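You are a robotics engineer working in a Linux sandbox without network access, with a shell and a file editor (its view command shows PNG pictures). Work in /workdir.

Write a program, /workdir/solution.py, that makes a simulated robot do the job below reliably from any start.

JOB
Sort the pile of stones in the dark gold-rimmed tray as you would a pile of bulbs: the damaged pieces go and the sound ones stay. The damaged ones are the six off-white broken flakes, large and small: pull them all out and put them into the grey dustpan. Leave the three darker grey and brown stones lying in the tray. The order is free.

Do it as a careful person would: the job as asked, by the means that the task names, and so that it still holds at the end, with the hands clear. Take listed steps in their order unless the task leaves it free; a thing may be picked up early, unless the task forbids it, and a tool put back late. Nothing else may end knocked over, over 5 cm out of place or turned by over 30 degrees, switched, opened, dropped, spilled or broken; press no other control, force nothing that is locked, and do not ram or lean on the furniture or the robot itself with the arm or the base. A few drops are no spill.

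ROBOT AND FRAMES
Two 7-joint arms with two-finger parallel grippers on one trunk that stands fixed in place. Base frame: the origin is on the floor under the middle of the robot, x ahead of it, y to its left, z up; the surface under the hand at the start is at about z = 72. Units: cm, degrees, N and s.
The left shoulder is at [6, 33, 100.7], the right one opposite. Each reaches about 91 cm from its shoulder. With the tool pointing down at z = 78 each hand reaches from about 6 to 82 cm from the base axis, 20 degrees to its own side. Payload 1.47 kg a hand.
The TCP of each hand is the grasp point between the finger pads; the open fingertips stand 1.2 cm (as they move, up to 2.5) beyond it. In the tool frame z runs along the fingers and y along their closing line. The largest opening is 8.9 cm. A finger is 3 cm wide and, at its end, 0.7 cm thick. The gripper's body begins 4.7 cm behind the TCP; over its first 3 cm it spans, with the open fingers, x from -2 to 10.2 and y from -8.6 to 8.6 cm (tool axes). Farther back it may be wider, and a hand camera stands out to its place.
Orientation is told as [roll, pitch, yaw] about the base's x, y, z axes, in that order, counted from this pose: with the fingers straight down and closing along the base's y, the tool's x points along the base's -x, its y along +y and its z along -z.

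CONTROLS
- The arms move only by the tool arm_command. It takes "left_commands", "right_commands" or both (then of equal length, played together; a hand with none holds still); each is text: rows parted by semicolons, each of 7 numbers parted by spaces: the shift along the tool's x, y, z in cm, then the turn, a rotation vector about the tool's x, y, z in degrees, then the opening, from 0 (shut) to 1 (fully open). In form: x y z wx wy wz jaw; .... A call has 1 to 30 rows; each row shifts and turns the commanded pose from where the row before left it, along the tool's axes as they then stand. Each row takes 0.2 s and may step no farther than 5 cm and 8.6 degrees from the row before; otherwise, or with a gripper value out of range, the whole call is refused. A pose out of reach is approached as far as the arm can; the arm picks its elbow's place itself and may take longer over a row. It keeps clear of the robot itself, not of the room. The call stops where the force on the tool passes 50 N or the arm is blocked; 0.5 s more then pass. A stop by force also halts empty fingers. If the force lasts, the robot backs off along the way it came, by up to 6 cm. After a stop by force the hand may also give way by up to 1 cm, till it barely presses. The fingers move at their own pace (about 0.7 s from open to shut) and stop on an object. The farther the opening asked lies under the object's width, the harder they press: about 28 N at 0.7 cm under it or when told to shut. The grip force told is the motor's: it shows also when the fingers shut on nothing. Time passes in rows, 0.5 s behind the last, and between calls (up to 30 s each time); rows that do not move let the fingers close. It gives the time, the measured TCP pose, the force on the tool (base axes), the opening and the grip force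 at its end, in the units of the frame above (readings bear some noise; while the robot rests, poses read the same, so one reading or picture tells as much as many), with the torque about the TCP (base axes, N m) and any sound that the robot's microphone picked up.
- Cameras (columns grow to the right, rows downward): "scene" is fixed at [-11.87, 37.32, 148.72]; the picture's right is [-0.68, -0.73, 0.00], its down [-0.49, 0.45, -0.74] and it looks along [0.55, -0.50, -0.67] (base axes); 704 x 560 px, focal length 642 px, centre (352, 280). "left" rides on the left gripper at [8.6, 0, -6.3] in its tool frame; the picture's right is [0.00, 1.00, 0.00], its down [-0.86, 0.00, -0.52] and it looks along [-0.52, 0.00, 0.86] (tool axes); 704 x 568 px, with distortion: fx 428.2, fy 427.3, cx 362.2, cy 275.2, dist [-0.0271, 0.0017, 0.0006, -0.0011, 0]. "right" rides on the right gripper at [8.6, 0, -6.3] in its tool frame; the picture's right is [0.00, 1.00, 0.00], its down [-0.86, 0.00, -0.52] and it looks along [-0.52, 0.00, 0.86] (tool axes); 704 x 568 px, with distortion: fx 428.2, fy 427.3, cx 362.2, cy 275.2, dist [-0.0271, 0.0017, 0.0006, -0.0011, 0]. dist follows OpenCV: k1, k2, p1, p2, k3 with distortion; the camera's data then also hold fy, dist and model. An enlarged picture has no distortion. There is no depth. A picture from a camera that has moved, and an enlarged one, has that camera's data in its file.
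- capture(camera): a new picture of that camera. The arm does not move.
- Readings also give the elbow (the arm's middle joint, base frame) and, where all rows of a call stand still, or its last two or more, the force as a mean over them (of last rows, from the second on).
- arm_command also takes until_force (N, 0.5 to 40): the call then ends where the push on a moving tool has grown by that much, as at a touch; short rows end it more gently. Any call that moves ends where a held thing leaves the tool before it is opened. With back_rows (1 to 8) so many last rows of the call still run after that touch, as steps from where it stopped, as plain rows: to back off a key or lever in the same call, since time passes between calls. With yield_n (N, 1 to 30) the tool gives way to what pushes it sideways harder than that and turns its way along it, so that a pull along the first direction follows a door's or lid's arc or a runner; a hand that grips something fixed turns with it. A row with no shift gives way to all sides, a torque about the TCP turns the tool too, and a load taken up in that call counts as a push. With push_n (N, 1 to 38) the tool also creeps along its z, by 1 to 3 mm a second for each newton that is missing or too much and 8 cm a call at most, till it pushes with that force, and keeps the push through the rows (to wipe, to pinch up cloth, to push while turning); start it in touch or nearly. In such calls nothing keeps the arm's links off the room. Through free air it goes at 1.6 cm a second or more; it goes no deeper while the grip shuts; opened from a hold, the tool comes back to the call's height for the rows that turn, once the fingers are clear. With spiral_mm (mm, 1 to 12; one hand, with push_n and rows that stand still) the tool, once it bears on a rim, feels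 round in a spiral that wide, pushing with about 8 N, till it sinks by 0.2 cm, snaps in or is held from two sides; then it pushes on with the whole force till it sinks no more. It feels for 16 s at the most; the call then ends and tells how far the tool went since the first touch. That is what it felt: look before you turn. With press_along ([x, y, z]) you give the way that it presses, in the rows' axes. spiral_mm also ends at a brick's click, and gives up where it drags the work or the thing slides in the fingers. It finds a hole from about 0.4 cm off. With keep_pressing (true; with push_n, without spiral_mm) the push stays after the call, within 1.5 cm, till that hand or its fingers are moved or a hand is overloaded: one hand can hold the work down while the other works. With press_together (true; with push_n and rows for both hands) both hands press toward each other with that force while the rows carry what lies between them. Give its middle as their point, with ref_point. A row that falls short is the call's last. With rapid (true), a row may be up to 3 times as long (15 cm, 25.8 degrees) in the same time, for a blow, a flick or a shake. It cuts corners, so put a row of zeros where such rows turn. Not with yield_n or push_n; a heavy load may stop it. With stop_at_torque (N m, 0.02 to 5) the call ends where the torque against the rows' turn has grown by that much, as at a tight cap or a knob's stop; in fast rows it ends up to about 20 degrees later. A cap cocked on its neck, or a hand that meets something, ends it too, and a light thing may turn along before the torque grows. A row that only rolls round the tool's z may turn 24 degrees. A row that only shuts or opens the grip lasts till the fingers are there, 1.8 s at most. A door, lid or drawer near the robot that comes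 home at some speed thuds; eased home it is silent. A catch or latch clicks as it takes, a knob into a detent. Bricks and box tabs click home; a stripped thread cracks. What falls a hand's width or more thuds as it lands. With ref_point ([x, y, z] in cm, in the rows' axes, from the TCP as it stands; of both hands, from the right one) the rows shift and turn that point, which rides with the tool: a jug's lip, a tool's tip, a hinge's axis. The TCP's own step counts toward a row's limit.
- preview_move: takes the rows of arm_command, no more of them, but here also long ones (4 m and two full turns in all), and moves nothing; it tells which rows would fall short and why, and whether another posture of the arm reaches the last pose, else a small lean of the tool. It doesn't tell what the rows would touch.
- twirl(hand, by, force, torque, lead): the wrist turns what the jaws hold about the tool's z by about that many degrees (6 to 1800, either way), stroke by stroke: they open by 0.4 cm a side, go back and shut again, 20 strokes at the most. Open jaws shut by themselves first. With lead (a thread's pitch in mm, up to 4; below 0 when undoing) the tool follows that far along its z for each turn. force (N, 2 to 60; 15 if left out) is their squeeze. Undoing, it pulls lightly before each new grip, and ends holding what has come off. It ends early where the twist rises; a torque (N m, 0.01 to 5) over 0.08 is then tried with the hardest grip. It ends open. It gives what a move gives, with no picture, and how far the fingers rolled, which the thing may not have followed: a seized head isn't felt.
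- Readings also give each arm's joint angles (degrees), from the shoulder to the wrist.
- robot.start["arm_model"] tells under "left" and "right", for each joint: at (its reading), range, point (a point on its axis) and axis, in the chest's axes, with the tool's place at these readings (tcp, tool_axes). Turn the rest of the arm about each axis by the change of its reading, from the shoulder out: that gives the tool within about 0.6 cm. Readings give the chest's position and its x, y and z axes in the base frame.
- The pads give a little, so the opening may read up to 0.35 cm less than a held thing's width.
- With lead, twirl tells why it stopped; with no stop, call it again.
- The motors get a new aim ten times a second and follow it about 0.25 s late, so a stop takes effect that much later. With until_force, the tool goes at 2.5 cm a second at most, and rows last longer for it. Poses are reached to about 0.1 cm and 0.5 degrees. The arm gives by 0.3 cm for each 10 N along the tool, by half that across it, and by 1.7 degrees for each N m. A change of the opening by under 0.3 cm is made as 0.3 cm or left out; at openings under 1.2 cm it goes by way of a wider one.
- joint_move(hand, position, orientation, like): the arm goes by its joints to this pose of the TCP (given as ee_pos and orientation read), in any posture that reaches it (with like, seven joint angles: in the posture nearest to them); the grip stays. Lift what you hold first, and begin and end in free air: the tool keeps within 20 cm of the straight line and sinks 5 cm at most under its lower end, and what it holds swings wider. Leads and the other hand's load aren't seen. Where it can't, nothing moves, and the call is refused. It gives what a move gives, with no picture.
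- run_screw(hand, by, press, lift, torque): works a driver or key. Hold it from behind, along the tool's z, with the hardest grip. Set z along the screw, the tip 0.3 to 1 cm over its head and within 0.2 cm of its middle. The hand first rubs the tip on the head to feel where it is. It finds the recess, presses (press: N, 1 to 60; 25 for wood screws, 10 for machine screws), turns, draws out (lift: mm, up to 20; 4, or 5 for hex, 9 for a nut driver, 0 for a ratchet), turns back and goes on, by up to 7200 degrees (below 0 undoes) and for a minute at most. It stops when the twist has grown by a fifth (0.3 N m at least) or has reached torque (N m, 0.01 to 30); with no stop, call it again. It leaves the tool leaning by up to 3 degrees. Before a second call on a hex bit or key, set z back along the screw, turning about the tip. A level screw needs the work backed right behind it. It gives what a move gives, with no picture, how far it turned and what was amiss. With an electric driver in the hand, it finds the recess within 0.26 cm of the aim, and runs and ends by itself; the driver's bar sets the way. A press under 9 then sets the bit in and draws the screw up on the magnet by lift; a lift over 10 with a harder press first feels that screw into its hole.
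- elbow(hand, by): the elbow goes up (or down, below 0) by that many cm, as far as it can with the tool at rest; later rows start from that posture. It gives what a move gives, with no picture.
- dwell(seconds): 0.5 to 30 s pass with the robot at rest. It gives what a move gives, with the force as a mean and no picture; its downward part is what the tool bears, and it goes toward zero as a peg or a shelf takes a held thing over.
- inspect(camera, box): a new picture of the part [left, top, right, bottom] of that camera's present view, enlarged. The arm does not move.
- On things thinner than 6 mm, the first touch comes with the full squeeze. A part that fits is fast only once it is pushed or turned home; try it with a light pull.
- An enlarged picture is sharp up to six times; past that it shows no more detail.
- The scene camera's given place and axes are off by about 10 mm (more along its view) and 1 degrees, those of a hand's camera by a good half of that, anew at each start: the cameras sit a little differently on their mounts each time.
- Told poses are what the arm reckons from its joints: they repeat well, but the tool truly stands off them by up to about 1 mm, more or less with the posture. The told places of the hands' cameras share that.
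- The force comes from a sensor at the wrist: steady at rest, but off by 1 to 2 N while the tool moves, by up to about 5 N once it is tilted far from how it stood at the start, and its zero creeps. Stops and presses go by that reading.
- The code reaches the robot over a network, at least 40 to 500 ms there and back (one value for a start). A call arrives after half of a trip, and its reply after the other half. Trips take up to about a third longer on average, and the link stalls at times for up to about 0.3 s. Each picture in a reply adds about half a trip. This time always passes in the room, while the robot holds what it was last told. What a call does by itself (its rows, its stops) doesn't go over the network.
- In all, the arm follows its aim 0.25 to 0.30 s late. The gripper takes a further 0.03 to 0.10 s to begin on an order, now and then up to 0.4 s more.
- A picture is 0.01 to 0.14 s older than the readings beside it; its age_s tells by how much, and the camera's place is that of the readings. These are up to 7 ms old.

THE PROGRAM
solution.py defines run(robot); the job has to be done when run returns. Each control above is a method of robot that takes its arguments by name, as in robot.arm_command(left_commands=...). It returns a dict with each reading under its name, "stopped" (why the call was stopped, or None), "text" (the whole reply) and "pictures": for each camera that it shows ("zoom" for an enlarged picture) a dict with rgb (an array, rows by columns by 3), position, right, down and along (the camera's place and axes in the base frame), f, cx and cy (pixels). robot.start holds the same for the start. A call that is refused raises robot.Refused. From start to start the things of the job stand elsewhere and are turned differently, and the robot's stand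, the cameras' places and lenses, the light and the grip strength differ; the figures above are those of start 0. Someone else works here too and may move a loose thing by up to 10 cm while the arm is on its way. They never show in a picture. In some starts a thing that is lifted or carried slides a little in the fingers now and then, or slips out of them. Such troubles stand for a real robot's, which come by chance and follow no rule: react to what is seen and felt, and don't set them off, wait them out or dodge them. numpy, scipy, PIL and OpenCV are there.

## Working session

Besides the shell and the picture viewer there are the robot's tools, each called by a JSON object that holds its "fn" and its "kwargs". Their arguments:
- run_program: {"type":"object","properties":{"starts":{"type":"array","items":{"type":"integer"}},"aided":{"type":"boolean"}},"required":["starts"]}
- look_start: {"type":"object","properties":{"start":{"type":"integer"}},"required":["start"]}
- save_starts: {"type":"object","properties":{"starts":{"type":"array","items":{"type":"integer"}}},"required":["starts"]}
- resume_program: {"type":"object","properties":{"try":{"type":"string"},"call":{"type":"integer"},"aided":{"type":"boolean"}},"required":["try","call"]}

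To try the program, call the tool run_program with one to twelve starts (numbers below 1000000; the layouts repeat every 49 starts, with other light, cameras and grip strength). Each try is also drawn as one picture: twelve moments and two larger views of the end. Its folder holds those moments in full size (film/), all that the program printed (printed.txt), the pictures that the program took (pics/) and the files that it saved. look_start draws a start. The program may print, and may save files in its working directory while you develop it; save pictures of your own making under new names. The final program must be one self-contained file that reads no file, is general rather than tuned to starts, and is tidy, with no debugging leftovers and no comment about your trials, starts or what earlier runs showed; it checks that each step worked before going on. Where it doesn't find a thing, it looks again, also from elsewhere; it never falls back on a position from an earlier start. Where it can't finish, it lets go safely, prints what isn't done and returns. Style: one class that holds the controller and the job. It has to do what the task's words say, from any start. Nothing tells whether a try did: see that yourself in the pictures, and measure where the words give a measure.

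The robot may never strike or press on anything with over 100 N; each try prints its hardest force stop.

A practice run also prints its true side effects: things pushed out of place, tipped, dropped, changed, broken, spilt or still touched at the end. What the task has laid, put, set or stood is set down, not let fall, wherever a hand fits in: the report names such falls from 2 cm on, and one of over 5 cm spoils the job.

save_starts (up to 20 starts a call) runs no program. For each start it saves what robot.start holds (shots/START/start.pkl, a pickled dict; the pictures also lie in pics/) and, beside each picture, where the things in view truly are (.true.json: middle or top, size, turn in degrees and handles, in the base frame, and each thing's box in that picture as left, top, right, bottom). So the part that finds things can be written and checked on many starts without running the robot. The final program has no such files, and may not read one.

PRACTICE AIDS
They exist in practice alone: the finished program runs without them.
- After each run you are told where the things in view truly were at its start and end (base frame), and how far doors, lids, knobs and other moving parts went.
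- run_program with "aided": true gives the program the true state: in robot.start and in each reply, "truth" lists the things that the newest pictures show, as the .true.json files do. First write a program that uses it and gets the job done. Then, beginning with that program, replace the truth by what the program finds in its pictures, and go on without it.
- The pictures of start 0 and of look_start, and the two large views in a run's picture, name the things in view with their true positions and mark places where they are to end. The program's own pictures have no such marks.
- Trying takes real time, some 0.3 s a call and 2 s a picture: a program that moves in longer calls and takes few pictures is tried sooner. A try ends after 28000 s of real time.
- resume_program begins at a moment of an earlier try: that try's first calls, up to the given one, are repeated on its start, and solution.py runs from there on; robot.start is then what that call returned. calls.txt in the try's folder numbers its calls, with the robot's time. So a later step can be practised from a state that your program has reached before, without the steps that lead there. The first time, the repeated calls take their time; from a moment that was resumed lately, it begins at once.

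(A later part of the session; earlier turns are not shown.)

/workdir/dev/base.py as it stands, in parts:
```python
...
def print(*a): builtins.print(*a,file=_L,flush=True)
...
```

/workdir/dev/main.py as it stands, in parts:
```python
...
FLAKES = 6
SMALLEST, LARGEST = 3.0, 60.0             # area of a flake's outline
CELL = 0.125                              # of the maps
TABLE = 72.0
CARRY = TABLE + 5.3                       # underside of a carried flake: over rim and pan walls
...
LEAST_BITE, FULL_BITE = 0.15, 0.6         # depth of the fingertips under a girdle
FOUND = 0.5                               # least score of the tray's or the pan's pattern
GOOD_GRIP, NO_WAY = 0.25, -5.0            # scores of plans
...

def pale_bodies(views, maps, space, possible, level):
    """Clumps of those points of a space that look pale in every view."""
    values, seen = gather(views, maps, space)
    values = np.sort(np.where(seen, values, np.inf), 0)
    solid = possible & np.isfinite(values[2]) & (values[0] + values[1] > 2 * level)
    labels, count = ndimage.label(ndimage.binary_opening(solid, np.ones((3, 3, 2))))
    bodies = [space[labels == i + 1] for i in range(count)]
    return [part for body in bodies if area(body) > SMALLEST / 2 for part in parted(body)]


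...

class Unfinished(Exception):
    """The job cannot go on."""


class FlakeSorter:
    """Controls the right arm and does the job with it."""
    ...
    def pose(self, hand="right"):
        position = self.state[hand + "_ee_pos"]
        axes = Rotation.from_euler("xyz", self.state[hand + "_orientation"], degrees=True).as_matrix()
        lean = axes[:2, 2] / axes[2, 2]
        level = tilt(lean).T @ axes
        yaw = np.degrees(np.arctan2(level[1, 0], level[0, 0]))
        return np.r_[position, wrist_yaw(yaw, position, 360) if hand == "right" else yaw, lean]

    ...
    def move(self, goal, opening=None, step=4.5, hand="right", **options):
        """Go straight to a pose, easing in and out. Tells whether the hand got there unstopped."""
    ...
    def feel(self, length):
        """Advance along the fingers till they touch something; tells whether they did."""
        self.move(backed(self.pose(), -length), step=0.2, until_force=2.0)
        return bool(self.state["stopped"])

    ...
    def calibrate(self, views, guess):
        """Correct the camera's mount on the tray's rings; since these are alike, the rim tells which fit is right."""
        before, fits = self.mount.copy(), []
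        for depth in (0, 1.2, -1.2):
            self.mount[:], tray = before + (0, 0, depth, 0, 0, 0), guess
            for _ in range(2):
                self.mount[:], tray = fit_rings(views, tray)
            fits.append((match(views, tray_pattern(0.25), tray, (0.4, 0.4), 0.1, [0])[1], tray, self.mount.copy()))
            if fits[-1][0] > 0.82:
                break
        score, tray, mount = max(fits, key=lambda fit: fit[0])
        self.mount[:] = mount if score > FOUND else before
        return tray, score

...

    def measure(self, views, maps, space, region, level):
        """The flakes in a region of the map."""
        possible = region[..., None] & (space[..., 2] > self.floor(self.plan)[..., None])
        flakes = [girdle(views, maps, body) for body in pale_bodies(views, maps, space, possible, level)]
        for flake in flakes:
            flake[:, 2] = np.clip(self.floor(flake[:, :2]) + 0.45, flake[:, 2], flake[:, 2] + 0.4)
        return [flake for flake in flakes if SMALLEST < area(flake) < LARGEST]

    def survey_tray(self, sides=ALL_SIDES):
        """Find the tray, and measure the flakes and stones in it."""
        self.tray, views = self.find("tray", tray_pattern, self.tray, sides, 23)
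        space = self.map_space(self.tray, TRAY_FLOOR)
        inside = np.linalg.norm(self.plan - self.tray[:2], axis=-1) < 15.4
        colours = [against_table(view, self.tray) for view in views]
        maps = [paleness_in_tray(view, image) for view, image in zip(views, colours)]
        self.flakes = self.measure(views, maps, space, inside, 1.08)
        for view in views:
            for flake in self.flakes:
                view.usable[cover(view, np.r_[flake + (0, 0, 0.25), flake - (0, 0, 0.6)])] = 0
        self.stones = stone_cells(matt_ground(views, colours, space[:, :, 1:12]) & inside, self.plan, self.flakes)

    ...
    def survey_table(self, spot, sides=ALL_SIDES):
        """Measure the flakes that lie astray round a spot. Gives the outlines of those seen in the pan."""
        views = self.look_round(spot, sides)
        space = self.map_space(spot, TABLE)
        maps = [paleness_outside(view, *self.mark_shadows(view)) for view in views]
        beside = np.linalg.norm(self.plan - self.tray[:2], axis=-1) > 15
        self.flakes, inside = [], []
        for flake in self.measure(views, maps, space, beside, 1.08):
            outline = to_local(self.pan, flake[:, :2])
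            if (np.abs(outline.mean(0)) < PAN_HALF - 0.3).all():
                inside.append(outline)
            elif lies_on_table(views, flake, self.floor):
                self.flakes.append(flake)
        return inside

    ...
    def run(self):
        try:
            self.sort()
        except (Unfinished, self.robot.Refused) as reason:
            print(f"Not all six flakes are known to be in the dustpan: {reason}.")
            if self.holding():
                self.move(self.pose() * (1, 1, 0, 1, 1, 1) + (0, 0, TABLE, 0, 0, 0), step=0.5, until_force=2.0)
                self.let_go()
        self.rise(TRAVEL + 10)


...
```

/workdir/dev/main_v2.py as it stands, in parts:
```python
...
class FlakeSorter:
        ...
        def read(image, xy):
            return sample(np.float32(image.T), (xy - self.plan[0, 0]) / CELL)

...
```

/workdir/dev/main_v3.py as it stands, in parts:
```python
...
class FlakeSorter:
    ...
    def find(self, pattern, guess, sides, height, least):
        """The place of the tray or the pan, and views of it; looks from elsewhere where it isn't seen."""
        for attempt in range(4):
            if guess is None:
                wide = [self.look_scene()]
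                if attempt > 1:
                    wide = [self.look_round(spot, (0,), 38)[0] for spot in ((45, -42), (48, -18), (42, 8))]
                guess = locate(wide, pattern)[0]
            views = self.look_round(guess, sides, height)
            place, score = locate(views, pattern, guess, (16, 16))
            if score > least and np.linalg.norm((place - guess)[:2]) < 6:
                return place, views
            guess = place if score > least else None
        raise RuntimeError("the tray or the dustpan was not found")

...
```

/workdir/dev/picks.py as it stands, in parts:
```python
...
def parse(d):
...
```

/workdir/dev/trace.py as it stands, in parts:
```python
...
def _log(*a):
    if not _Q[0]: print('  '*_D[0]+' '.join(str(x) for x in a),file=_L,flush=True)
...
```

```bash
cd /workdir/dev; python - <<'E'
s=open('main.py').read()
def rep(a,b):
    global s
    assert s.count(a)==1,(s.count(a),a)
    s=s.replace(a,b)
rep('''class Unfinished(Exception):
    """The job cannot go on."""


''','')
s=s.replace('Unfinished','RuntimeError')
rep("self.move(self.pose() * (1, 1, 0, 1, 1, 1) + (0, 0, TABLE, 0, 0, 0), step=0.5, until_force=2.0)","self.feel(self.pose()[2] - TABLE)")
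rep("FOUND = 0.5                               # least score of the tray's or the pan's pattern","FOUND, CERTAIN = 0.5, 0.82                # scores of the tray's or the pan's pattern")
rep("fits[-1][0] > 0.82","fits[-1][0] > CERTAIN")
rep("SMALLEST, LARGEST = 3.0, 60.0             # area of a flake's outline\n","SMALLEST, LARGEST = 3.0, 60.0             # area of a flake's outline\nPALE = 1.08                               # least paleness of a flake\n")
rep("def pale_bodies(views, maps, space, possible, level):","def pale_bodies(views, maps, space, possible):")
rep("> 2 * level)","> 2 * PALE)")
rep("def measure(self, views, maps, space, region, level):","def measure(self, views, maps, space, region):")
rep("pale_bodies(views, maps, space, possible, level)]","pale_bodies(views, maps, space, possible)]")
rep("inside, 1.08)","inside)");rep("beside, 1.08)","beside)")
open('main.py','w').write(s)
import ast,re
names=[n.id if isinstance(n,ast.Name) else n.name for n in ast.walk(ast.parse(s)) if isinstance(n,(ast.FunctionDef,)) or (isinstance(n,ast.Name) and isinstance(n.ctx,ast.Store))]
print('once:',[n for n in set(names) if len(re.findall(r'\b%s\b'%n,s))==1],'longest',max(map(len,s.splitlines())))
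for f in ast.walk(ast.parse(s)):
    if isinstance(f,ast.FunctionDef):
        used={n.id for n in ast.walk(f) if isinstance(n,ast.Name) and isinstance(n.ctx,ast.Load)}
        un=({a.arg for a in f.args.args}|{n.id for n in ast.walk(f) if isinstance(n,ast.Name) and isinstance(n.ctx,ast.Store)})-used-{'_'}
        if un:print(f.name,un)
E
cat > shift.py <<'E'


# ---- dev: make the remembered places of the pan and of the tray stale once each
_SH={'pick':0,'deliver':0}
_p0,_d0=FlakeSorter.pick,FlakeSorter.deliver
def _pick(s,flake):
    _SH['pick']+=1
    if _SH['pick']==2:
        d=np.array([-5.,-6.,0]);_log('FAKE tray shift')
        s.tray=s.tray+d;s.plan=s.plan+d[:2]
        for f in s.flakes:f+=d
    return _p0(s,flake)
def _deliver(s,*a):
    _SH['deliver']+=1
    if _SH['deliver'] in(2,5):
        d=np.array([6.,-7.,6]) if _SH['deliver']==2 else np.array([-3.,-2.5,0]);_log('FAKE pan shift')
        s.pan=s.pan+d;s.pan_in_scene=(s.pan_in_scene[0]+d,s.pan_in_scene[1])
    return _d0(s,*a)
FlakeSorter.pick,FlakeSorter.deliver=_pick,_deliver
E
cd ..; cat dev/main.py dev/trace.py dev/shift.py > solution.py; python -m py_compile solution.py && echo ok
```

```text
once: ['__init__'] longest 118
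ok
```

{"fn": "run_program", "kwargs": {"starts": [137,138,140]}}

```text
start 137: the program ran to its end; ended at 560 s after 276 calls; force stops 0; side effects: none; picture: runs/022_start137/film.png
truly, at the start (base frame, cm): plaster chip middle [54.1, 14.1, 74.3], turned -99.0 degrees; dustpan middle [39.6, -23.6, 75.2], turned 107.0 degrees; plaster chip middle [53.1, 20.9, 75.2], turned -90.0 degrees; plaster chip middle [45.0, 17.4, 75.5], turned -93.0 degrees; plaster chip middle [43.1, 27.2, 74.2], turned 0.0 degrees; plaster chip middle [36.1, 19.8, 73.7], turned -90.0 degrees; plaster chip middle [40.4, 10.1, 74.0], turned -30.0 degrees; stone middle [44.8, 15.5, 73.9], turned 0.0 degrees; plain tray middle [62.1, 73.7, 95.2], turned 36.0 degrees; plain tray middle [61.9, 73.6, 94.1], turned -90.0 degrees; plain tray middle [62.5, 74.4, 96.3], turned -72.0 degrees; plain tray middle [45.0, 18.0, 74.1], turned -90.0 degrees; plain tray middle [61.7, 73.3, 93.0], turned 36.0 degrees; plain tray middle [62.7, 75.1, 97.4], turned -162.0 degrees; plain tray middle [61.7, 73.1, 91.8], turned 72.0 degrees; stone middle [45.2, 20.0, 74.1], turned 0.0 degrees
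truly, at the end (base frame, cm): plaster chip middle [35.5, -20.4, 73.0], turned -115.0 degrees; dustpan middle [39.6, -23.6, 75.2], turned 107.0 degrees; plaster chip middle [30.9, -19.2, 72.9], turned -173.0 degrees; plaster chip middle [33.3, -25.1, 73.0], turned 161.0 degrees; plaster chip middle [45.5, -22.2, 73.3], turned -91.0 degrees; plaster chip middle [40.1, -23.2, 72.9], turned 108.0 degrees; plaster chip middle [46.0, -14.9, 73.2], turned -95.0 degrees; lid of the wax tin middle [52.0, -50.0, 74.1], turned -90.0 degrees; tin of wax middle [52.0, -50.0, 73.2], turned -90.0 degrees; knotted plastic bag middle [33.4, 69.5, 74.0]

start 138: the program ran to its end; ended at 580 s after 274 calls; force stops 0; side effects: none; picture: runs/022_start138/film.png
truly, at the start (base frame, cm): plaster chip middle [54.1, 9.1, 74.3], turned -99.0 degrees; dustpan middle [49.6, -24.7, 75.2], turned 13.0 degrees; plaster chip middle [53.1, 15.9, 75.2], turned -90.0 degrees; plaster chip middle [45.0, 12.4, 75.5], turned -93.0 degrees; plaster chip middle [43.1, 22.2, 74.2], turned 0.0 degrees; plaster chip middle [36.1, 14.8, 73.7], turned -90.0 degrees; plaster chip middle [40.4, 5.1, 74.0], turned -30.0 degrees; stone middle [45.2, 15.0, 74.1], turned 0.0 degrees; plain tray middle [45.0, 13.0, 74.1], turned -90.0 degrees; stone middle [44.8, 10.5, 73.9], turned 0.0 degrees; brick chip middle [52.4, 13.9, 74.0], turned -90.0 degrees
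truly, at the end (base frame, cm): plaster chip middle [54.6, -20.7, 73.0], turned 167.0 degrees; dustpan middle [49.6, -24.7, 75.2], turned 13.0 degrees; plaster chip middle [56.3, -29.0, 72.9], turned 139.0 degrees; plaster chip middle [51.8, -30.8, 73.0], turned 157.0 degrees; plaster chip middle [47.8, -19.2, 73.3], turned -1.0 degrees; plaster chip middle [49.8, -24.3, 72.9], turned -169.0 degrees; plaster chip middle [53.7, -15.1, 73.2], turned -165.0 degrees; knotted plastic bag middle [33.4, 64.5, 74.0]; lid of the wax tin middle [52.0, -55.0, 74.1], turned -90.0 degrees; stone middle [44.8, 10.5, 73.9], turned 0.0 degrees; tin of wax middle [52.0, -55.0, 73.2], turned -90.0 degrees; blue ring punch middle [81.0, -39.0, 77.6], turned -90.0 degrees; plain tray middle [45.0, 13.0, 74.1], turned -90.0 degrees; yellow dot punch middle [81.3, -43.3, 77.6], turned -90.0 degrees

start 140: the program ran to its end; ended at 501 s after 252 calls; force stops 0; side effects: none; picture: runs/022_start140/film.png
truly, at the start (base frame, cm): plaster chip middle [59.1, 14.1, 74.3], turned -99.0 degrees; dustpan middle [47.3, -14.2, 75.2], turned -177.0 degrees; plaster chip middle [58.1, 20.9, 75.2], turned -90.0 degrees; plaster chip middle [50.0, 17.4, 75.5], turned -93.0 degrees; plaster chip middle [48.1, 27.2, 74.2], turned 0.0 degrees; plaster chip middle [41.1, 19.8, 73.7], turned -90.0 degrees; plaster chip middle [45.4, 10.1, 74.0], turned -30.0 degrees; stone middle [50.2, 20.0, 74.1], turned 0.0 degrees; plain tray middle [50.0, 18.0, 74.1], turned -90.0 degrees; stone middle [49.8, 15.5, 73.9], turned 0.0 degrees; brick chip middle [57.4, 18.9, 74.0], turned -90.0 degrees
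truly, at the end (base frame, cm): plaster chip middle [42.0, -17.6, 73.0], turned -44.0 degrees; dustpan middle [47.3, -14.2, 75.2], turned -177.0 degrees; plaster chip middle [39.7, -21.3, 72.9], turned -34.0 degrees; plaster chip middle [46.8, -21.0, 73.0], turned -124.0 degrees; plaster chip middle [46.5, -8.5, 73.3], turned -12.0 degrees; plaster chip middle [45.9, -14.7, 72.9], turned -175.0 degrees; plaster chip middle [40.1, -6.1, 73.2], turned 11.0 degrees; knotted plastic bag middle [38.4, 69.5, 74.0]; lid of the wax tin middle [57.0, -50.0, 74.1], turned -90.0 degrees; stone middle [49.8, 15.5, 73.9], turned 0.0 degrees; tin of wax middle [57.0, -50.0, 73.2], turned -90.0 degrees
```

```bash
cd /workdir; python dev/flow.py 022 | cut -c1-200; python dev/picks.py 022 2 | cut -c1-160
```

```text
022_start137 tray=6; 
#22 pick(44.8,17.4) g0.52 IN tray=5; 
#53 pick(38.1,21.0) g0.42 gone tray=5; 
#83 pick(43.1,27.0) g0.42 PANMOVED IN 
#111 pick(36.0,19.6) g0.47 IN 
#126 pick(40.2,10.0) g0.56 IN 
#141 pick(53.1,20.3) g0.44 PANMOVED IN tray=1; 
#176 pick(54.6,13.8) g0.17 RAKE(-1.4,-2.4) tray=1; 
#201 pick(52.8,11.7) g-0.11 RAKE(-3.6,-3.0) tray=1; 
#224 pick(49.1,9.1) g0.35 IN tray=0; T(39,-20)p6=0;
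022_start138 tray=6; 
#22 pick(44.8,12.5) g0.50 IN tray=5; 
#52 pick(38.1,16.0) g0.50 gone tray=5; 
#82 pick(43.1,22.0) g0.48 PANMOVED IN 
#110 pick(36.1,14.6) g0.41 IN 
#125 pick(40.2,5.1) g0.57 IN 
#140 pick(53.1,15.3) g0.53 PANMOVED IN tray=1; 
#176 pick(54.1,8.8) g0.17 RAKE(-2.6,-4.5) tray=1; 
#202 pick(50.6,5.1) g0.06 RAKE(-2.7,-0.5) tray=1; 
#224 pick(48.1,4.7) g0.38 IN tray=0; T(53,-24)p6=0;
022_start140 tray=6; 
#22 pick(49.8,17.5) g0.52 IN tray=5; 
#52 pick(43.0,21.1) g0.50 gone tray=5; 
#80 pick(48.0,27.1) g0.46 PANMOVED IN 
#106 pick(41.0,19.7) g0.41 MISS tray=4; 
#130 pick(40.8,19.6) g0.26 IN 
#145 pick(45.1,10.1) g0.56 IN 
#160 pick(58.1,20.4) g0.29 PANMOVED IN tray=1; 
#201 pick(59.9,14.0) g0.00 IN tray=0; T(44,-14)p6=0;
137 2 p(-0.1,-0.4,75.40) | s0.52 az172 (-0.1,-0.4) l(-0.07,0.00) w3.47 d #27 tip74.67 b0.87 #29 tip74.64 b0.90 HELD in S5
138 2 p(-0.1,-0.4,75.42) | s0.50 az172 (-0.1,-0.4) l(-0.03,0.00) w3.54 d #26 tip74.59 b0.90 #28 tip74.62 b0.87 HELD in S5
140 2 p(-0.2,-0.4,75.46) | s0.52 az172 (-0.2,-0.4) l(-0.03,0.00) w3.50 d #26 tip74.66 b0.87 #28 tip74.64 b0.89 HELD in S5
```

```bash
cd /workdir; python dev/picks.py 022 4 | cut -c1-160; awk '/^ *pick /{n++} n==4||n==5' runs/022_start140/log.txt | grep -v 'look' | awk '/= plan_grip|seat_fingers \{/{p=1} /= pinch/{print; p=0} p' | grep 'move \[\|= plan_grip\|= pinch' | sed 's/  */ /g; s/move \[[^]]*\]//' | cut -c1-170; python dev/picks.py 021 4 | cut -c1-130;  python dev/picks.py 020 4 | cut -c1-130
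```

```text
137 4 p(-8.9,1.8,73.83) | s0.47 az0 (-8.9,1.8) l(0.07,0.00) w3.04 d #115 tip73.19 b0.63 #117 tip73.16 b0.66 HELD in
138 4 p(-8.9,1.8,73.81) | s0.41 az0 (-8.9,1.8) l(0.07,0.00) w3.04 d #114 tip73.23 b0.56 #116 tip73.24 b0.55 HELD in
140 4 p(-8.9,1.8,73.87) | s0.41 az8 (-9.0,1.7) l(0.07,0.00) w3.14 d #110 tip73.27 b0.57 #112 tip73.24 b0.60 MISS S4
140 4 p(-9.2,1.7,73.88) | s0.26 az0 (-9.1,1.7) l(0.07,0.00) w3.04 d #134 tip73.26 b0.60 #136 tip73.22 b0.64 HELD in
 = plan_grip {score=0.41 level=[ 40.94 19.7 73.84 -82.5 0.07 0. ] opening=4.05 width=3.14} cpu 0.0
 #107  4.05 -> True [ 41.63 19.73 83.11 -82.59 0.07 0. ] F [0.3, 0.0, -0.1] gap 4.03 0.1 t 211.3 
 #109  step=0.50 until_force=4.00 -> True [ 41.21 19.71 78.09 -82.69 0.07 0. ] F [0.3, 0.3, 0.2] gap 4.03 0.0 t 214.6 
 #110  step=0.20 until_force=2.00 -> False [ 41.1 19.72 75.71 -82.68 0.07 0. ] F [0.3, 0.1, 1.2] gap 4.03 0.1 t 218.4 : the force on the tool changed by as much as
 #111  3.39 -> True [ 41. 19.69 75.96 -82.68 0.06 -0. ] F [0.2, 0.1, 0.1] gap 3.34 0.1 t 219.8 
 #112  step=0.20 until_force=2.00 -> False [ 41.09 19.75 75.74 -82.58 0.06 -0. ] F [0.2, 0.2, 0.6] gap 3.34 0.1 t 221.2 the force on the tool changed by as much as 
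 #113  2.44 -> True [ 41.13 19.75 75.94 -82.58 0.06 -0. ] F [0.0, -0.1, 3.0] gap 2.85 9.5 t 222.6 
 #114  1.95 -> True [ 41.16 19.75 76.1 -82.08 0.07 0. ] F [0.0, -0.7, 5.6] gap 2.74 23.4 t 224.0 
 #115  step=0.50 -> False [ 41.19 19.72 77.01 -82.58 0.07 -0. ] F [0.0, 0.0, 0.1] gap 1.82 0.0 t 225.4 the held thing left the tool; the commanded 
 #116  4.05 -> True [ 41.2 19.71 77.01 -82.58 0.07 -0. ] F [0.1, 0.1, 0.0] gap 4.03 0.0 t 226.9 
 = pinch None cpu 0.0
 = plan_grip {score=0.26 level=[ 40.83 19.63 73.86 -90. 0.07 0. ] opening=3.95 width=3.04} cpu 0.0
 #131  3.95 -> True [ 41.5 19.74 83.34 -90.4 0.07 -0. ] F [0.4, 0.3, 0.1] gap 3.95 0.0 t 259.6 
 #133  step=0.50 until_force=4.00 -> True [ 41.06 19.62 78.13 -90. 0.07 0. ] F [0.3, 0.1, 0.2] gap 3.95 0.0 t 263.0 
 #134  step=0.20 until_force=2.00 -> False [ 40.96 19.65 75.71 -90. 0.07 0. ] F [0.6, 0.2, 1.0] gap 3.95 0.1 t 266.8 : the force on the tool changed by as much as
 #135  3.29 -> True [ 40.96 19.62 75.92 -90. 0.07 0. ] F [0.2, 0.0, 0.1] gap 3.23 0.0 t 268.2 
 #136  step=0.20 until_force=2.00 -> False [ 40.97 19.65 75.73 -90. 0.07 0. ] F [0.2, -0.1, 0.8] gap 3.23 0.1 t 269.7 the force on the tool changed by as much as 
 #137  2.33 -> True [ 40.91 19.57 75.78 -90.01 0.06 0. ] F [0.2, 0.0, 0.4] gap 2.93 16.0 t 271.1 
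 #138  2.03 -> True [ 40.89 19.56 75.79 -89.99 0.06 -0. ] F [0.1, 0.2, 0.4] gap 2.93 27.2 t 272.3 
 #139  step=0.50 -> True [ 41. 19.62 77.26 -89.99 0.06 -0. ] F [0.2, 0.1, -0.2] gap 2.93 27.8 t 274.1 
 = pinch [ 40.89 19.56 75.79 -89.99 0.06 -0. ] cpu 0.0
132 4 p(-8.9,1.8,73.87) | s0.55 az172 (-8.9,1.8) l(0.07,0.00) w3.26 d #69 tip73.32 b0.58 #71 tip73.29 b0.61 HELD in
133 4 p(-8.9,1.7,73.86) | s0.52 az0 (-8.9,2.1) l(0.07,0.00) w2.96 d #73 tip73.23 b0.66 #75 tip73.21 b0.68 HELD in
134 4 p(-8.9,1.8,73.83) | s0.42 az8 (-8.9,1.8) l(0.07,0.00) w3.05 d #73 tip73.28 b0.50 #75 tip73.25 b0.53 HELD SLIP#80@[ 46. -26. 
135 4 p(-9.0,1.8,73.82) | s0.53 az0 (-8.9,2.2) l(0.07,0.00) w2.94 d #73 tip73.25 b0.64 #75 tip73.21 b0.68 HELD in
136 4 p(-8.9,1.8,73.84) | s0.45 az0 (-8.9,1.8) l(0.07,0.00) w3.12 d #85 tip73.20 b0.60 #87 tip73.18 b0.62 HELD SLIP#92@[ 42. -26. 
138 4 p(-8.9,1.8,73.85) | s0.39 az8 (-8.9,1.8) l(0.07,0.00) w3.10 d #103 tip73.25 b0.56 #105 tip73.22 b0.59 HELD in
139 4 p(-8.9,1.8,73.90) | s0.37 az8 (-9.0,1.8) l(0.07,0.00) w3.16 d #72 tip73.24 b0.63 #74 tip73.21 b0.66 HELD in
124 4 p(-8.9,1.8,73.85) | s0.35 az0 (-8.9,1.4) l(0.07,0.00) w3.04 d #72 tip73.27 b0.56 #74 tip73.25 b0.58 HELD in
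125 4 p(-9.0,1.8,73.84) | s0.45 az8 (-9.0,1.8) l(0.07,0.00) w3.18 d #75 tip73.30 b0.55 #77 tip73.30 b0.55 HELD in
126 4 p(-8.9,1.8,73.83) | s0.44 az0 (-8.9,1.4) l(0.07,0.00) w3.04 d #69 tip73.24 b0.56 #71 tip73.21 b0.59 HELD in
127 4 p(-8.9,1.8,73.84) | s0.50 az0 (-8.9,1.8) l(0.07,0.00) w3.04 d #74 tip73.22 b0.62 #76 tip73.20 b0.64 HELD in
128 4 p(-8.9,2.0,73.87) | s0.54 az0 (-8.9,2.0) l(0.07,0.00) w3.04 d #69 tip73.19 b0.70 #71 tip73.16 b0.73 HELD in
129 4 p(-8.9,1.8,73.82) | s0.45 az0 (-8.9,1.8) l(0.07,0.00) w3.04 d #77 tip73.23 b0.58 #79 tip73.22 b0.59 HELD in
130 4 p(-8.9,1.7,73.82) | s0.42 az0 (-8.9,1.7) l(0.07,0.00) w3.04 d #74 tip73.23 b0.58 #76 tip73.21 b0.60 HELD in
131 4 p(-8.9,1.7,73.83) | s0.39 az0 (-8.9,1.3) l(0.07,0.00) w3.04 d #71 tip73.24 b0.55 #73 tip73.21 b0.58 HELD SLIP#78@[48.  0. 82
```

```bash
cd /workdir; cp dev/main.py dev/main_v7.py; cp dev/main.py solution.py; python -m py_compile solution.py && echo ok; grep -n "print\|open(\|pickle\|truth" solution.py; md5sum solution.py
```

```text
ok
1003:            print(f"Not all six flakes are known to be in the dustpan: {reason}.")
1514aff81eb5518c881dfe66d74346a9  solution.py
```

{"fn": "run_program", "kwargs": {"starts": [141,142,143,144,145,146,147,148,149,150,151,152]}}

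```text
start 141: the program ran to its end; ended at 591 s after 253 calls; force stops 0; side effects: none; picture: runs/023_start141/film.png
truly, at the start (base frame, cm): plaster chip middle [59.1, 14.1, 74.3], turned -99.0 degrees; dustpan middle [50.7, -18.4, 75.2], turned 0.0 degrees; plaster chip middle [58.1, 20.9, 75.2], turned -90.0 degrees; plaster chip middle [50.0, 17.4, 75.5], turned -93.0 degrees; plaster chip middle [48.1, 27.2, 74.2], turned 0.0 degrees; plaster chip middle [41.1, 19.8, 73.7], turned -90.0 degrees; plaster chip middle [45.4, 10.0, 74.0], turned -30.0 degrees; stone middle [50.2, 19.9, 74.1], turned 0.0 degrees; stone middle [49.8, 15.5, 73.9], turned 0.0 degrees; plain tray middle [50.0, 18.0, 74.1], turned -90.0 degrees; brick chip middle [57.4, 18.9, 74.0], turned -90.0 degrees
truly, at the end (base frame, cm): plaster chip middle [54.7, -19.4, 73.0], turned 173.0 degrees; dustpan middle [50.7, -18.4, 75.2], turned 0.0 degrees; plaster chip middle [49.8, -18.4, 72.8], turned 79.0 degrees; plaster chip middle [51.2, -12.3, 73.0], turned 143.0 degrees; plaster chip middle [50.8, -24.2, 73.3], turned -18.0 degrees; plaster chip middle [57.0, -11.6, 73.0], turned 117.0 degrees; plaster chip middle [57.5, -27.3, 73.2], turned -7.0 degrees; stone middle [49.8, 15.5, 73.9], turned 0.0 degrees; lid of the wax tin middle [57.0, -50.0, 74.1], turned -90.0 degrees; tin of wax middle [57.0, -50.0, 73.2], turned -90.0 degrees; knotted plastic bag middle [38.4, 69.5, 74.0]; plain tray middle [50.0, 18.0, 74.1], turned -90.0 degrees

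start 142: the program ran to its end; ended at 580 s after 222 calls; force stops 0; side effects: none; picture: runs/023_start142/film.png
truly, at the start (base frame, cm): plaster chip middle [54.1, 4.1, 74.3], turned -99.0 degrees; dustpan middle [50.2, -27.2, 75.2], turned -19.0 degrees; plaster chip middle [53.1, 10.9, 75.2], turned -90.0 degrees; plaster chip middle [45.0, 7.4, 75.5], turned -93.0 degrees; plaster chip middle [43.1, 17.2, 74.2], turned 0.0 degrees; plaster chip middle [36.1, 9.8, 73.7], turned -90.0 degrees; plaster chip middle [40.4, 0.0, 74.0], turned -30.0 degrees; stone middle [45.2, 9.9, 74.1], turned 0.0 degrees; plain tray middle [45.0, 8.0, 74.1], turned -90.0 degrees; brick chip middle [52.4, 8.9, 74.0], turned -90.0 degrees; stone middle [44.8, 5.5, 73.9], turned 0.0 degrees
truly, at the end (base frame, cm): plaster chip middle [55.3, -31.5, 73.0], turned -177.0 degrees; dustpan middle [50.2, -27.2, 75.2], turned -19.0 degrees; plaster chip middle [52.7, -36.1, 72.9], turned -133.0 degrees; plaster chip middle [52.9, -20.9, 73.0], turned 125.0 degrees; plaster chip middle [48.5, -32.2, 73.3], turned -48.0 degrees; plaster chip middle [50.7, -26.5, 72.9], turned 146.0 degrees; plaster chip middle [58.9, -21.1, 73.2], turned -16.0 degrees; knotted plastic bag middle [33.4, 59.5, 74.0]; stone middle [44.8, 5.5, 73.9], turned 0.0 degrees; plain tray middle [62.2, 63.7, 95.2], turned 36.0 degrees; plain tray middle [62.5, 64.4, 96.3], turned -72.0 degrees; plain tray middle [62.0, 63.5, 94.1], turned -90.0 degrees; plain tray middle [61.7, 63.3, 93.0], turned 36.0 degrees; lid of the wax tin middle [52.0, -60.0, 74.1], turned -90.0 degrees; blue ring punch middle [81.0, -44.0, 77.6], turned -90.0 degrees; plain tray middle [61.7, 63.0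, 91.8], turned 72.0 degrees

start 143: the program ran to its end; ended at 471 s after 203 calls; force stops 0; side effects: none; picture: runs/023_start143/film.png
truly, at the start (base frame, cm): plaster chip middle [54.1, 9.1, 74.3], turned -99.0 degrees; dustpan middle [43.6, -27.1, 75.2], turned 133.0 degrees; plaster chip middle [53.1, 15.9, 75.2], turned -90.0 degrees; plaster chip middle [45.0, 12.4, 75.5], turned -93.0 degrees; plaster chip middle [43.1, 22.2, 74.2], turned 0.0 degrees; plaster chip middle [36.1, 14.8, 73.7], turned -90.0 degrees; plaster chip middle [40.4, 5.0, 74.0], turned -30.0 degrees; stone middle [45.2, 14.9, 74.1], turned 0.0 degrees; brick chip middle [52.4, 13.9, 74.0], turned -90.0 degrees; plain tray middle [45.0, 13.0, 74.1], turned -90.0 degrees; stone middle [44.8, 10.5, 73.9], turned 0.0 degrees; plain tray middle [61.7, 68.3, 93.0], turned 36.0 degrees; plain tray middle [62.2, 68.7, 95.2], turned 36.0 degrees; plain tray middle [62.0, 68.5, 94.1], turned -90.0 degrees; plain tray middle [61.7, 68.0, 91.8], turned 72.0 degrees; plain tray middle [61.6, 68.1, 90.7], turned 144.0 degrees
truly, at the end (base frame, cm): plaster chip middle [38.7, -25.9, 73.0], turned -87.0 degrees; dustpan middle [43.6, -27.1, 75.2], turned 133.0 degrees; plaster chip middle [33.9, -27.1, 72.9], turned -167.0 degrees; plaster chip middle [38.7, -30.8, 73.0], turned -172.0 degrees; plaster chip middle [47.9, -22.2, 73.3], turned -61.0 degrees; plaster chip middle [43.8, -26.0, 72.9], turned 136.0 degrees; plaster chip middle [45.2, -16.2, 73.2], turned -46.0 degrees; lid of the wax tin middle [52.0, -55.0, 74.1], turned -90.0 degrees; knotted plastic bag middle [33.4, 64.5, 74.0]; tin of wax middle [52.0, -55.0, 73.2], turned -90.0 degrees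; plain tray middle [62.2, 68.7, 95.2], turned 36.0 degrees; plain tray middle [62.5, 69.4, 96.3], turned -72.0 degrees; plain tray middle [62.0, 68.5, 94.1], turned -90.0 degrees; plain tray middle [62.7, 70.0, 97.4], turned -162.0 degrees; plain tray middle [61.7, 68.3, 93.0], turned 36.0 degrees; plain tray middle [61.7, 68.0, 91.8], turned 72.0 degrees

start 144: the program ran to its end; ended at 491 s after 229 calls; force stops 0; side effects: none; picture: runs/023_start144/film.png
truly, at the start (base frame, cm): plaster chip middle [59.1, 4.1, 74.3], turned -99.0 degrees; dustpan middle [48.3, -31.0, 75.2], turned 49.0 degrees; plaster chip middle [58.1, 10.9, 75.2], turned -90.0 degrees; plaster chip middle [50.0, 7.4, 75.5], turned -93.0 degrees; plaster chip middle [48.1, 17.2, 74.2], turned 0.0 degrees; plaster chip middle [41.1, 9.8, 73.7], turned -90.0 degrees; plaster chip middle [45.4, 0.0, 74.0], turned -30.0 degrees; stone middle [50.2, 9.9, 74.1], turned 0.0 degrees; plain tray middle [50.0, 8.0, 74.1], turned -90.0 degrees; stone middle [49.8, 5.5, 73.9], turned 0.0 degrees; brick chip middle [57.4, 8.9, 74.0], turned -90.0 degrees; knotted plastic bag middle [38.4, 59.5, 74.0]
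truly, at the end (base frame, cm): plaster chip middle [53.7, -28.3, 73.0], turned -76.0 degrees; dustpan middle [48.3, -31.0, 75.2], turned 49.0 degrees; plaster chip middle [47.4, -21.5, 72.9], turned 102.0 degrees; plaster chip middle [43.8, -26.3, 73.0], turned 88.0 degrees; plaster chip middle [52.1, -34.5, 73.3], turned 34.0 degrees; plaster chip middle [48.4, -29.9, 72.9], turned 79.0 degrees; plaster chip middle [58.9, -32.2, 73.2], turned -114.0 degrees; lid of the wax tin middle [57.0, -60.0, 74.1], turned -90.0 degrees; knotted plastic bag middle [38.4, 59.5, 74.0]; tin of wax middle [57.0, -60.0, 73.2], turned -90.0 degrees

start 145: the program ran to its end; ended at 562 s after 233 calls; force stops 0; side effects: none; picture: runs/023_start145/film.png
truly, at the start (base frame, cm): plaster chip middle [59.1, 9.1, 74.3], turned -99.0 degrees; dustpan middle [59.9, -31.4, 75.2], turned -87.0 degrees; plaster chip middle [58.1, 15.9, 75.2], turned -90.0 degrees; plaster chip middle [50.0, 12.4, 75.5], turned -93.0 degrees; plaster chip middle [48.1, 22.2, 74.2], turned 0.0 degrees; plaster chip middle [41.1, 14.8, 73.7], turned -90.0 degrees; plaster chip middle [45.4, 5.1, 74.0], turned -30.0 degrees; stone middle [50.2, 15.0, 74.1], turned 0.0 degrees; plain tray middle [50.0, 13.0, 74.1], turned -90.0 degrees; stone middle [49.8, 10.5, 73.9], turned 0.0 degrees; brick chip middle [57.4, 13.9, 74.0], turned -90.0 degrees
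truly, at the end (base frame, cm): plaster chip middle [53.9, -40.6, 73.0], turned 171.0 degrees; dustpan middle [59.9, -31.4, 75.2], turned -87.0 degrees; plaster chip middle [53.3, -37.3, 72.9], turned 155.0 degrees; plaster chip middle [53.8, -32.3, 73.0], turned 144.0 degrees; plaster chip middle [65.9, -31.8, 73.3], turned 75.0 degrees; plaster chip middle [60.1, -31.4, 72.9], turned 89.0 degrees; plaster chip middle [69.0, -38.5, 73.2], turned -75.0 degrees; lid of the wax tin middle [57.0, -55.0, 74.1], turned -90.0 degrees; tin of wax middle [57.0, -55.0, 73.2], turned -90.0 degrees; blue ring punch middle [86.0, -39.0, 77.6], turned -90.0 degrees; yellow dot punch middle [86.3, -43.3, 77.6], turned -90.0 degrees; green star punch middle [86.0, -47.0, 77.6], turned -90.0 degrees; felt buffing block middle [55.0, -63.5, 73.7], turned -10.0 degrees; white line punch middle [85.7, -51.0, 77.6], turned -90.0 degrees; knotted plastic bag middle [38.4, 64.5, 74.0]; punch block middle [86.0, -45.0, 74.1], turned -90.0 degrees

start 146: the program ran to its end; ended at 449 s after 199 calls; force stops 0; side effects: none; picture: runs/023_start146/film.png
truly, at the start (base frame, cm): plaster chip middle [54.1, 9.1, 74.3], turned -99.0 degrees; dustpan middle [40.7, -24.7, 75.2], turned -154.0 degrees; plaster chip middle [53.1, 15.9, 75.2], turned -90.0 degrees; plaster chip middle [45.0, 12.4, 75.5], turned -93.0 degrees; plaster chip middle [43.1, 22.2, 74.2], turned 0.0 degrees; plaster chip middle [36.1, 14.8, 73.7], turned -90.0 degrees; plaster chip middle [40.4, 5.0, 74.0], turned -30.0 degrees; stone middle [45.2, 14.9, 74.1], turned 0.0 degrees; plain tray middle [45.0, 13.0, 74.1], turned -90.0 degrees; brick chip middle [52.4, 13.9, 74.0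], turned -90.0 degrees; stone middle [44.8, 10.5, 73.9], turned 0.0 degrees; knotted plastic bag middle [33.4, 64.5, 74.0]; plain tray middle [61.7, 68.3, 93.0], turned 36.0 degrees; plain tray middle [62.0, 68.5, 94.1], turned -90.0 degrees; plain tray middle [61.7, 68.0, 91.8], turned 72.0 degrees
truly, at the end (base frame, cm): plaster chip middle [36.4, -26.0, 73.0], turned 75.0 degrees; dustpan middle [40.7, -24.7, 75.2], turned -154.0 degrees; plaster chip middle [38.2, -34.1, 72.9], turned -102.0 degrees; plaster chip middle [43.0, -31.3, 73.0], turned -100.0 degrees; plaster chip middle [37.9, -19.9, 73.3], turned 11.0 degrees; plaster chip middle [40.6, -25.9, 72.9], turned 73.0 degrees; plaster chip middle [30.4, -20.4, 73.2], turned -160.0 degrees; knotted plastic bag middle [33.4, 64.5, 74.0]; lid of the wax tin middle [52.0, -55.0, 74.1], turned -90.0 degrees; plain tray middle [62.0, 68.5, 94.1], turned -90.0 degrees; plain tray middle [61.7, 68.3, 93.0], turned 36.0 degrees; tin of wax middle [52.0, -55.0, 73.2], turned -90.0 degrees; plain tray middle [61.7, 68.0, 91.8], turned 72.0 degrees

start 147: the program ran to its end; ended at 522 s after 250 calls; force stops 0; side effects: none; picture: runs/023_start147/film.png
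truly, at the start (base frame, cm): plaster chip middle [54.1, 9.1, 74.3], turned -99.0 degrees; dustpan middle [35.7, -27.9, 75.2], turned 96.0 degrees; plaster chip middle [53.1, 15.9, 75.2], turned -90.0 degrees; plaster chip middle [45.0, 12.4, 75.5], turned -93.0 degrees; plaster chip middle [43.1, 22.2, 74.2], turned 0.0 degrees; plaster chip middle [36.1, 14.8, 73.7], turned -90.0 degrees; plaster chip middle [40.4, 5.0, 74.0], turned -30.0 degrees; stone middle [44.8, 10.5, 73.9], turned 0.0 degrees; stone middle [45.2, 14.9, 74.1], turned 0.0 degrees; plain tray middle [45.0, 13.0, 74.1], turned -90.0 degrees; brick chip middle [52.4, 13.9, 74.0], turned -90.0 degrees
truly, at the end (base frame, cm): plaster chip middle [37.1, -23.2, 73.0], turned -16.0 degrees; dustpan middle [35.7, -27.9, 75.2], turned 96.0 degrees; plaster chip middle [28.6, -22.4, 72.9], turned 148.0 degrees; plaster chip middle [29.1, -27.6, 73.0], turned 149.0 degrees; plaster chip middle [41.9, -27.0, 73.3], turned -100.0 degrees; plaster chip middle [35.3, -26.7, 72.9], turned 139.0 degrees; plaster chip middle [43.6, -19.7, 73.2], turned -81.0 degrees; knotted plastic bag middle [33.4, 64.5, 74.0]; lid of the wax tin middle [52.0, -55.0, 74.1], turned -90.0 degrees; tin of wax middle [52.0, -55.0, 73.2], turned -90.0 degrees; plain tray middle [62.2, 68.7, 95.2], turned 36.0 degrees; plain tray middle [62.5, 69.4, 96.3], turned -72.0 degrees; plain tray middle [62.0, 68.5, 94.1], turned -90.0 degrees; plain tray middle [62.7, 70.0, 97.4], turned -162.0 degrees; plain tray middle [61.7, 68.3, 93.0], turned 36.0 degrees; plain tray middle [61.7, 68.0, 91.8], turned 72.0 degrees

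start 148: the program ran to its end; ended at 486 s after 225 calls; force stops 0; side effects: none; picture: runs/023_start148/film.png
truly, at the start (base frame, cm): plaster chip middle [54.1, 9.1, 74.3], turned -99.0 degrees; dustpan middle [52.7, -19.3, 75.2], turned 7.0 degrees; plaster chip middle [53.1, 15.9, 75.2], turned -90.0 degrees; plaster chip middle [45.0, 12.4, 75.5], turned -93.0 degrees; plaster chip middle [43.1, 22.2, 74.2], turned 0.0 degrees; plaster chip middle [36.1, 14.8, 73.7], turned -90.0 degrees; plaster chip middle [40.4, 5.1, 74.0], turned -30.0 degrees; stone middle [45.2, 15.0, 74.1], turned 0.0 degrees; brick chip middle [52.4, 13.9, 74.0], turned -90.0 degrees; plain tray middle [45.0, 13.0, 74.1], turned -90.0 degrees; stone middle [44.8, 10.5, 73.9], turned 0.0 degrees; denim rag middle [86.6, 21.1, 107.4], its own corners [[69.4, 25.3, 107.5], [83.3, 5.6, 106.8], [102.4, 18.6, 107.4], [92.2, 39.1, 107.5]], 100% lying open; work stool middle [88.2, 27.2, 89.7], turned -62.0 degrees; half engraved tray middle [89.5, 28.2, 109.6], turned -90.0 degrees
truly, at the end (base frame, cm): plaster chip middle [58.8, -20.7, 73.0], turned -137.0 degrees; dustpan middle [52.7, -19.3, 75.2], turned 7.0 degrees; plaster chip middle [52.4, -18.7, 72.8], turned 87.0 degrees; plaster chip middle [52.8, -12.6, 73.0], turned 150.0 degrees; plaster chip middle [53.0, -24.4, 73.3], turned -9.0 degrees; plaster chip middle [59.7, -26.2, 73.0], turned 67.0 degrees; plaster chip middle [58.1, -10.3, 73.2], turned 21.0 degrees; blue ring punch middle [81.0, -39.0, 77.6], turned -90.0 degrees; knotted plastic bag middle [33.4, 64.5, 74.0]; lid of the wax tin middle [52.0, -55.0, 74.1], turned -90.0 degrees; stone middle [44.7, 10.5, 73.9], turned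 0.0 degrees; plain tray middle [62.1, 68.7, 95.2], turned 36.0 degrees; punch block middle [81.0, -45.0, 74.1], turned -90.0 degrees; plain tray middle [62.5, 69.4, 96.3], turned -72.0 degrees; plain tray middle [61.9, 68.6, 94.1], turned -90.0 degrees; plain tray middle [62.7, 70.1, 97.4], turned -162.0 degrees

start 149: the program ran to its end; ended at 414 s after 197 calls; force stops 0; side effects: none; picture: runs/023_start149/film.png
truly, at the start (base frame, cm): plaster chip middle [54.1, 4.1, 74.3], turned -99.0 degrees; dustpan middle [49.5, -33.1, 75.2], turned -116.0 degrees; plaster chip middle [53.1, 10.9, 75.2], turned -90.0 degrees; plaster chip middle [45.0, 7.4, 75.5], turned -93.0 degrees; plaster chip middle [43.1, 17.2, 74.2], turned 0.0 degrees; plaster chip middle [36.1, 9.8, 73.7], turned -90.0 degrees; plaster chip middle [40.4, 0.1, 74.0], turned -30.0 degrees; stone middle [45.2, 10.0, 74.1], turned 0.0 degrees; plain tray middle [45.0, 8.0, 74.1], turned -90.0 degrees; stone middle [44.8, 5.5, 73.9], turned 0.0 degrees; brick chip middle [52.4, 8.9, 74.0], turned -90.0 degrees; denim rag middle [86.6, 16.1, 107.4], its own corners [[69.4, 20.3, 107.5], [83.3, 0.6, 106.8], [102.4, 13.6, 107.4], [92.2, 34.1, 107.5]], 100% lying open
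truly, at the end (base frame, cm): plaster chip middle [44.5, -37.6, 73.0], turned 121.0 degrees; dustpan middle [49.5, -33.1, 75.2], turned -116.0 degrees; plaster chip middle [53.6, -42.9, 72.9], turned -66.0 degrees; plaster chip middle [55.3, -37.3, 73.0], turned -64.0 degrees; plaster chip middle [44.4, -31.0, 73.3], turned 47.0 degrees; plaster chip middle [49.4, -34.9, 72.9], turned -88.0 degrees; plaster chip middle [38.9, -36.4, 73.2], turned -121.0 degrees; lid of the wax tin middle [52.0, -60.0, 74.1], turned -90.0 degrees; tin of wax middle [52.0, -60.0, 73.2], turned -90.0 degrees; knotted plastic bag middle [33.4, 59.5, 74.0]; felt buffing block middle [50.0, -68.5, 73.7], turned -10.0 degrees; blue ring punch middle [81.0, -44.0, 77.6], turned -90.0 degrees

start 150: the program ran to its end; ended at 484 s after 229 calls; force stops 0; side effects: none; picture: runs/023_start150/film.png
truly, at the start (base frame, cm): plaster chip middle [54.1, 9.1, 74.3], turned -99.0 degrees; dustpan middle [53.0, -26.2, 75.2], turned 15.0 degrees; plaster chip middle [53.1, 15.9, 75.2], turned -90.0 degrees; plaster chip middle [45.0, 12.4, 75.5], turned -93.0 degrees; plaster chip middle [43.1, 22.2, 74.2], turned 0.0 degrees; plaster chip middle [36.1, 14.8, 73.7], turned -90.0 degrees; plaster chip middle [40.4, 5.0, 74.0], turned -30.0 degrees; stone middle [45.2, 14.9, 74.1], turned 0.0 degrees; brick chip middle [52.4, 13.9, 74.0], turned -90.0 degrees; plain tray middle [45.0, 13.0, 74.1], turned -90.0 degrees; stone middle [44.8, 10.5, 73.9], turned 0.0 degrees; plain tray middle [62.2, 68.7, 95.2], turned 36.0 degrees; plain tray middle [61.7, 68.3, 93.0], turned 36.0 degrees; plain tray middle [62.0, 68.5, 94.1], turned -90.0 degrees; plain tray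 middle [61.7, 68.0, 91.8], turned 72.0 degrees; knotted plastic bag middle [33.4, 64.5, 74.0]
truly, at the end (base frame, cm): plaster chip middle [58.2, -22.9, 73.0], turned 178.0 degrees; dustpan middle [53.0, -26.2, 75.2], turned 15.0 degrees; plaster chip middle [56.2, -16.9, 72.9], turned 110.0 degrees; plaster chip middle [55.4, -31.6, 73.0], turned 67.0 degrees; plaster chip middle [51.8, -20.3, 73.3], turned -15.0 degrees; plaster chip middle [53.4, -26.3, 72.9], turned 179.0 degrees; plaster chip middle [61.6, -32.3, 73.2], turned 1.0 degrees; blue ring punch middle [81.0, -39.0, 77.6], turned -90.0 degrees; knotted plastic bag middle [33.4, 64.5, 74.0]; lid of the wax tin middle [52.0, -55.0, 74.1], turned -90.0 degrees; tin of wax middle [52.0, -55.0, 73.2], turned -90.0 degrees; yellow dot punch middle [81.3, -43.3, 77.6], turned -90.0 degrees; stone middle [44.8, 10.5, 73.9], turned 0.0 degrees; green star punch middle [81.0, -47.0, 77.6], turned -90.0 degrees; plain tray middle [62.2, 68.7, 95.2], turned 36.0 degrees; plain tray middle [62.0, 68.5, 94.1], turned -90.0 degrees

start 151: the program ran to its end; ended at 562 s after 250 calls; force stops 0; side effects: none; picture: runs/023_start151/film.png
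truly, at the start (base frame, cm): plaster chip middle [54.1, 9.1, 74.3], turned -99.0 degrees; dustpan middle [35.7, -28.2, 75.2], turned 43.0 degrees; plaster chip middle [53.1, 15.9, 75.2], turned -90.0 degrees; plaster chip middle [45.0, 12.4, 75.5], turned -93.0 degrees; plaster chip middle [43.1, 22.2, 74.2], turned 0.0 degrees; plaster chip middle [36.1, 14.8, 73.7], turned -90.0 degrees; plaster chip middle [40.4, 5.0, 74.0], turned -30.0 degrees; stone middle [45.2, 14.9, 74.1], turned 0.0 degrees; plain tray middle [45.0, 13.0, 74.1], turned -90.0 degrees; stone middle [44.8, 10.5, 73.9], turned 0.0 degrees; brick chip middle [52.4, 13.9, 74.0], turned -90.0 degrees
truly, at the end (base frame, cm): plaster chip middle [42.1, -26.0, 73.0], turned -117.0 degrees; dustpan middle [35.7, -28.2, 75.2], turned 43.0 degrees; plaster chip middle [35.7, -18.9, 72.9], turned 94.0 degrees; plaster chip middle [31.8, -23.1, 73.0], turned 97.0 degrees; plaster chip middle [39.5, -32.0, 73.3], turned 11.0 degrees; plaster chip middle [36.1, -26.9, 72.9], turned -107.0 degrees; plaster chip middle [46.0, -29.7, 73.2], turned -137.0 degrees; lid of the wax tin middle [52.0, -55.0, 74.1], turned -90.0 degrees; knotted plastic bag middle [33.4, 64.5, 74.0]; tin of wax middle [52.0, -55.0, 73.2], turned -90.0 degrees; plain tray middle [62.2, 68.7, 95.2], turned 36.0 degrees; plain tray middle [62.5, 69.4, 96.3], turned -72.0 degrees; plain tray middle [62.0, 68.5, 94.1], turned -90.0 degrees; plain tray middle [61.7, 68.3, 93.0], turned 36.0 degrees; plain tray middle [61.7, 68.0, 91.8], turned 72.0 degrees

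start 152: the program ran to its end; ended at 617 s after 252 calls; force stops 0; side effects: none; picture: runs/023_start152/film.png
truly, at the start (base frame, cm): plaster chip middle [59.1, 9.1, 74.3], turned -99.0 degrees; dustpan middle [54.6, -25.3, 75.2], turned -43.0 degrees; plaster chip middle [58.1, 15.9, 75.2], turned -90.0 degrees; plaster chip middle [50.0, 12.4, 75.5], turned -93.0 degrees; plaster chip middle [48.1, 22.2, 74.2], turned 0.0 degrees; plaster chip middle [41.1, 14.8, 73.7], turned -90.0 degrees; plaster chip middle [45.4, 5.0, 74.0], turned -30.0 degrees; stone middle [50.2, 14.9, 74.1], turned 0.0 degrees; stone middle [49.8, 10.5, 73.9], turned 0.0 degrees; plain tray middle [50.0, 13.0, 74.1], turned -90.0 degrees; brick chip middle [57.4, 13.9, 74.0], turned -90.0 degrees
truly, at the end (base frame, cm): plaster chip middle [56.6, -30.7, 73.0], turned 112.0 degrees; dustpan middle [54.6, -25.3, 75.2], turned -43.0 degrees; plaster chip middle [55.4, -25.4, 72.8], turned 111.0 degrees; plaster chip middle [51.1, -29.9, 73.0], turned 84.0 degrees; plaster chip middle [59.2, -21.1, 73.3], turned -73.0 degrees; plaster chip middle [64.9, -24.5, 73.0], turned 78.0 degrees; plaster chip middle [54.6, -34.7, 73.2], turned -125.0 degrees; lid of the wax tin middle [57.0, -55.0, 74.1], turned -90.0 degrees; tin of wax middle [57.0, -55.0, 73.2], turned -90.0 degrees; knotted plastic bag middle [38.4, 64.5, 74.0]; blue ring punch middle [86.0, -39.0, 77.6], turned -90.0 degrees; yellow dot punch middle [86.3, -43.3, 77.6], turned -90.0 degrees; stone middle [49.8, 10.5, 73.9], turned 0.0 degrees
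```

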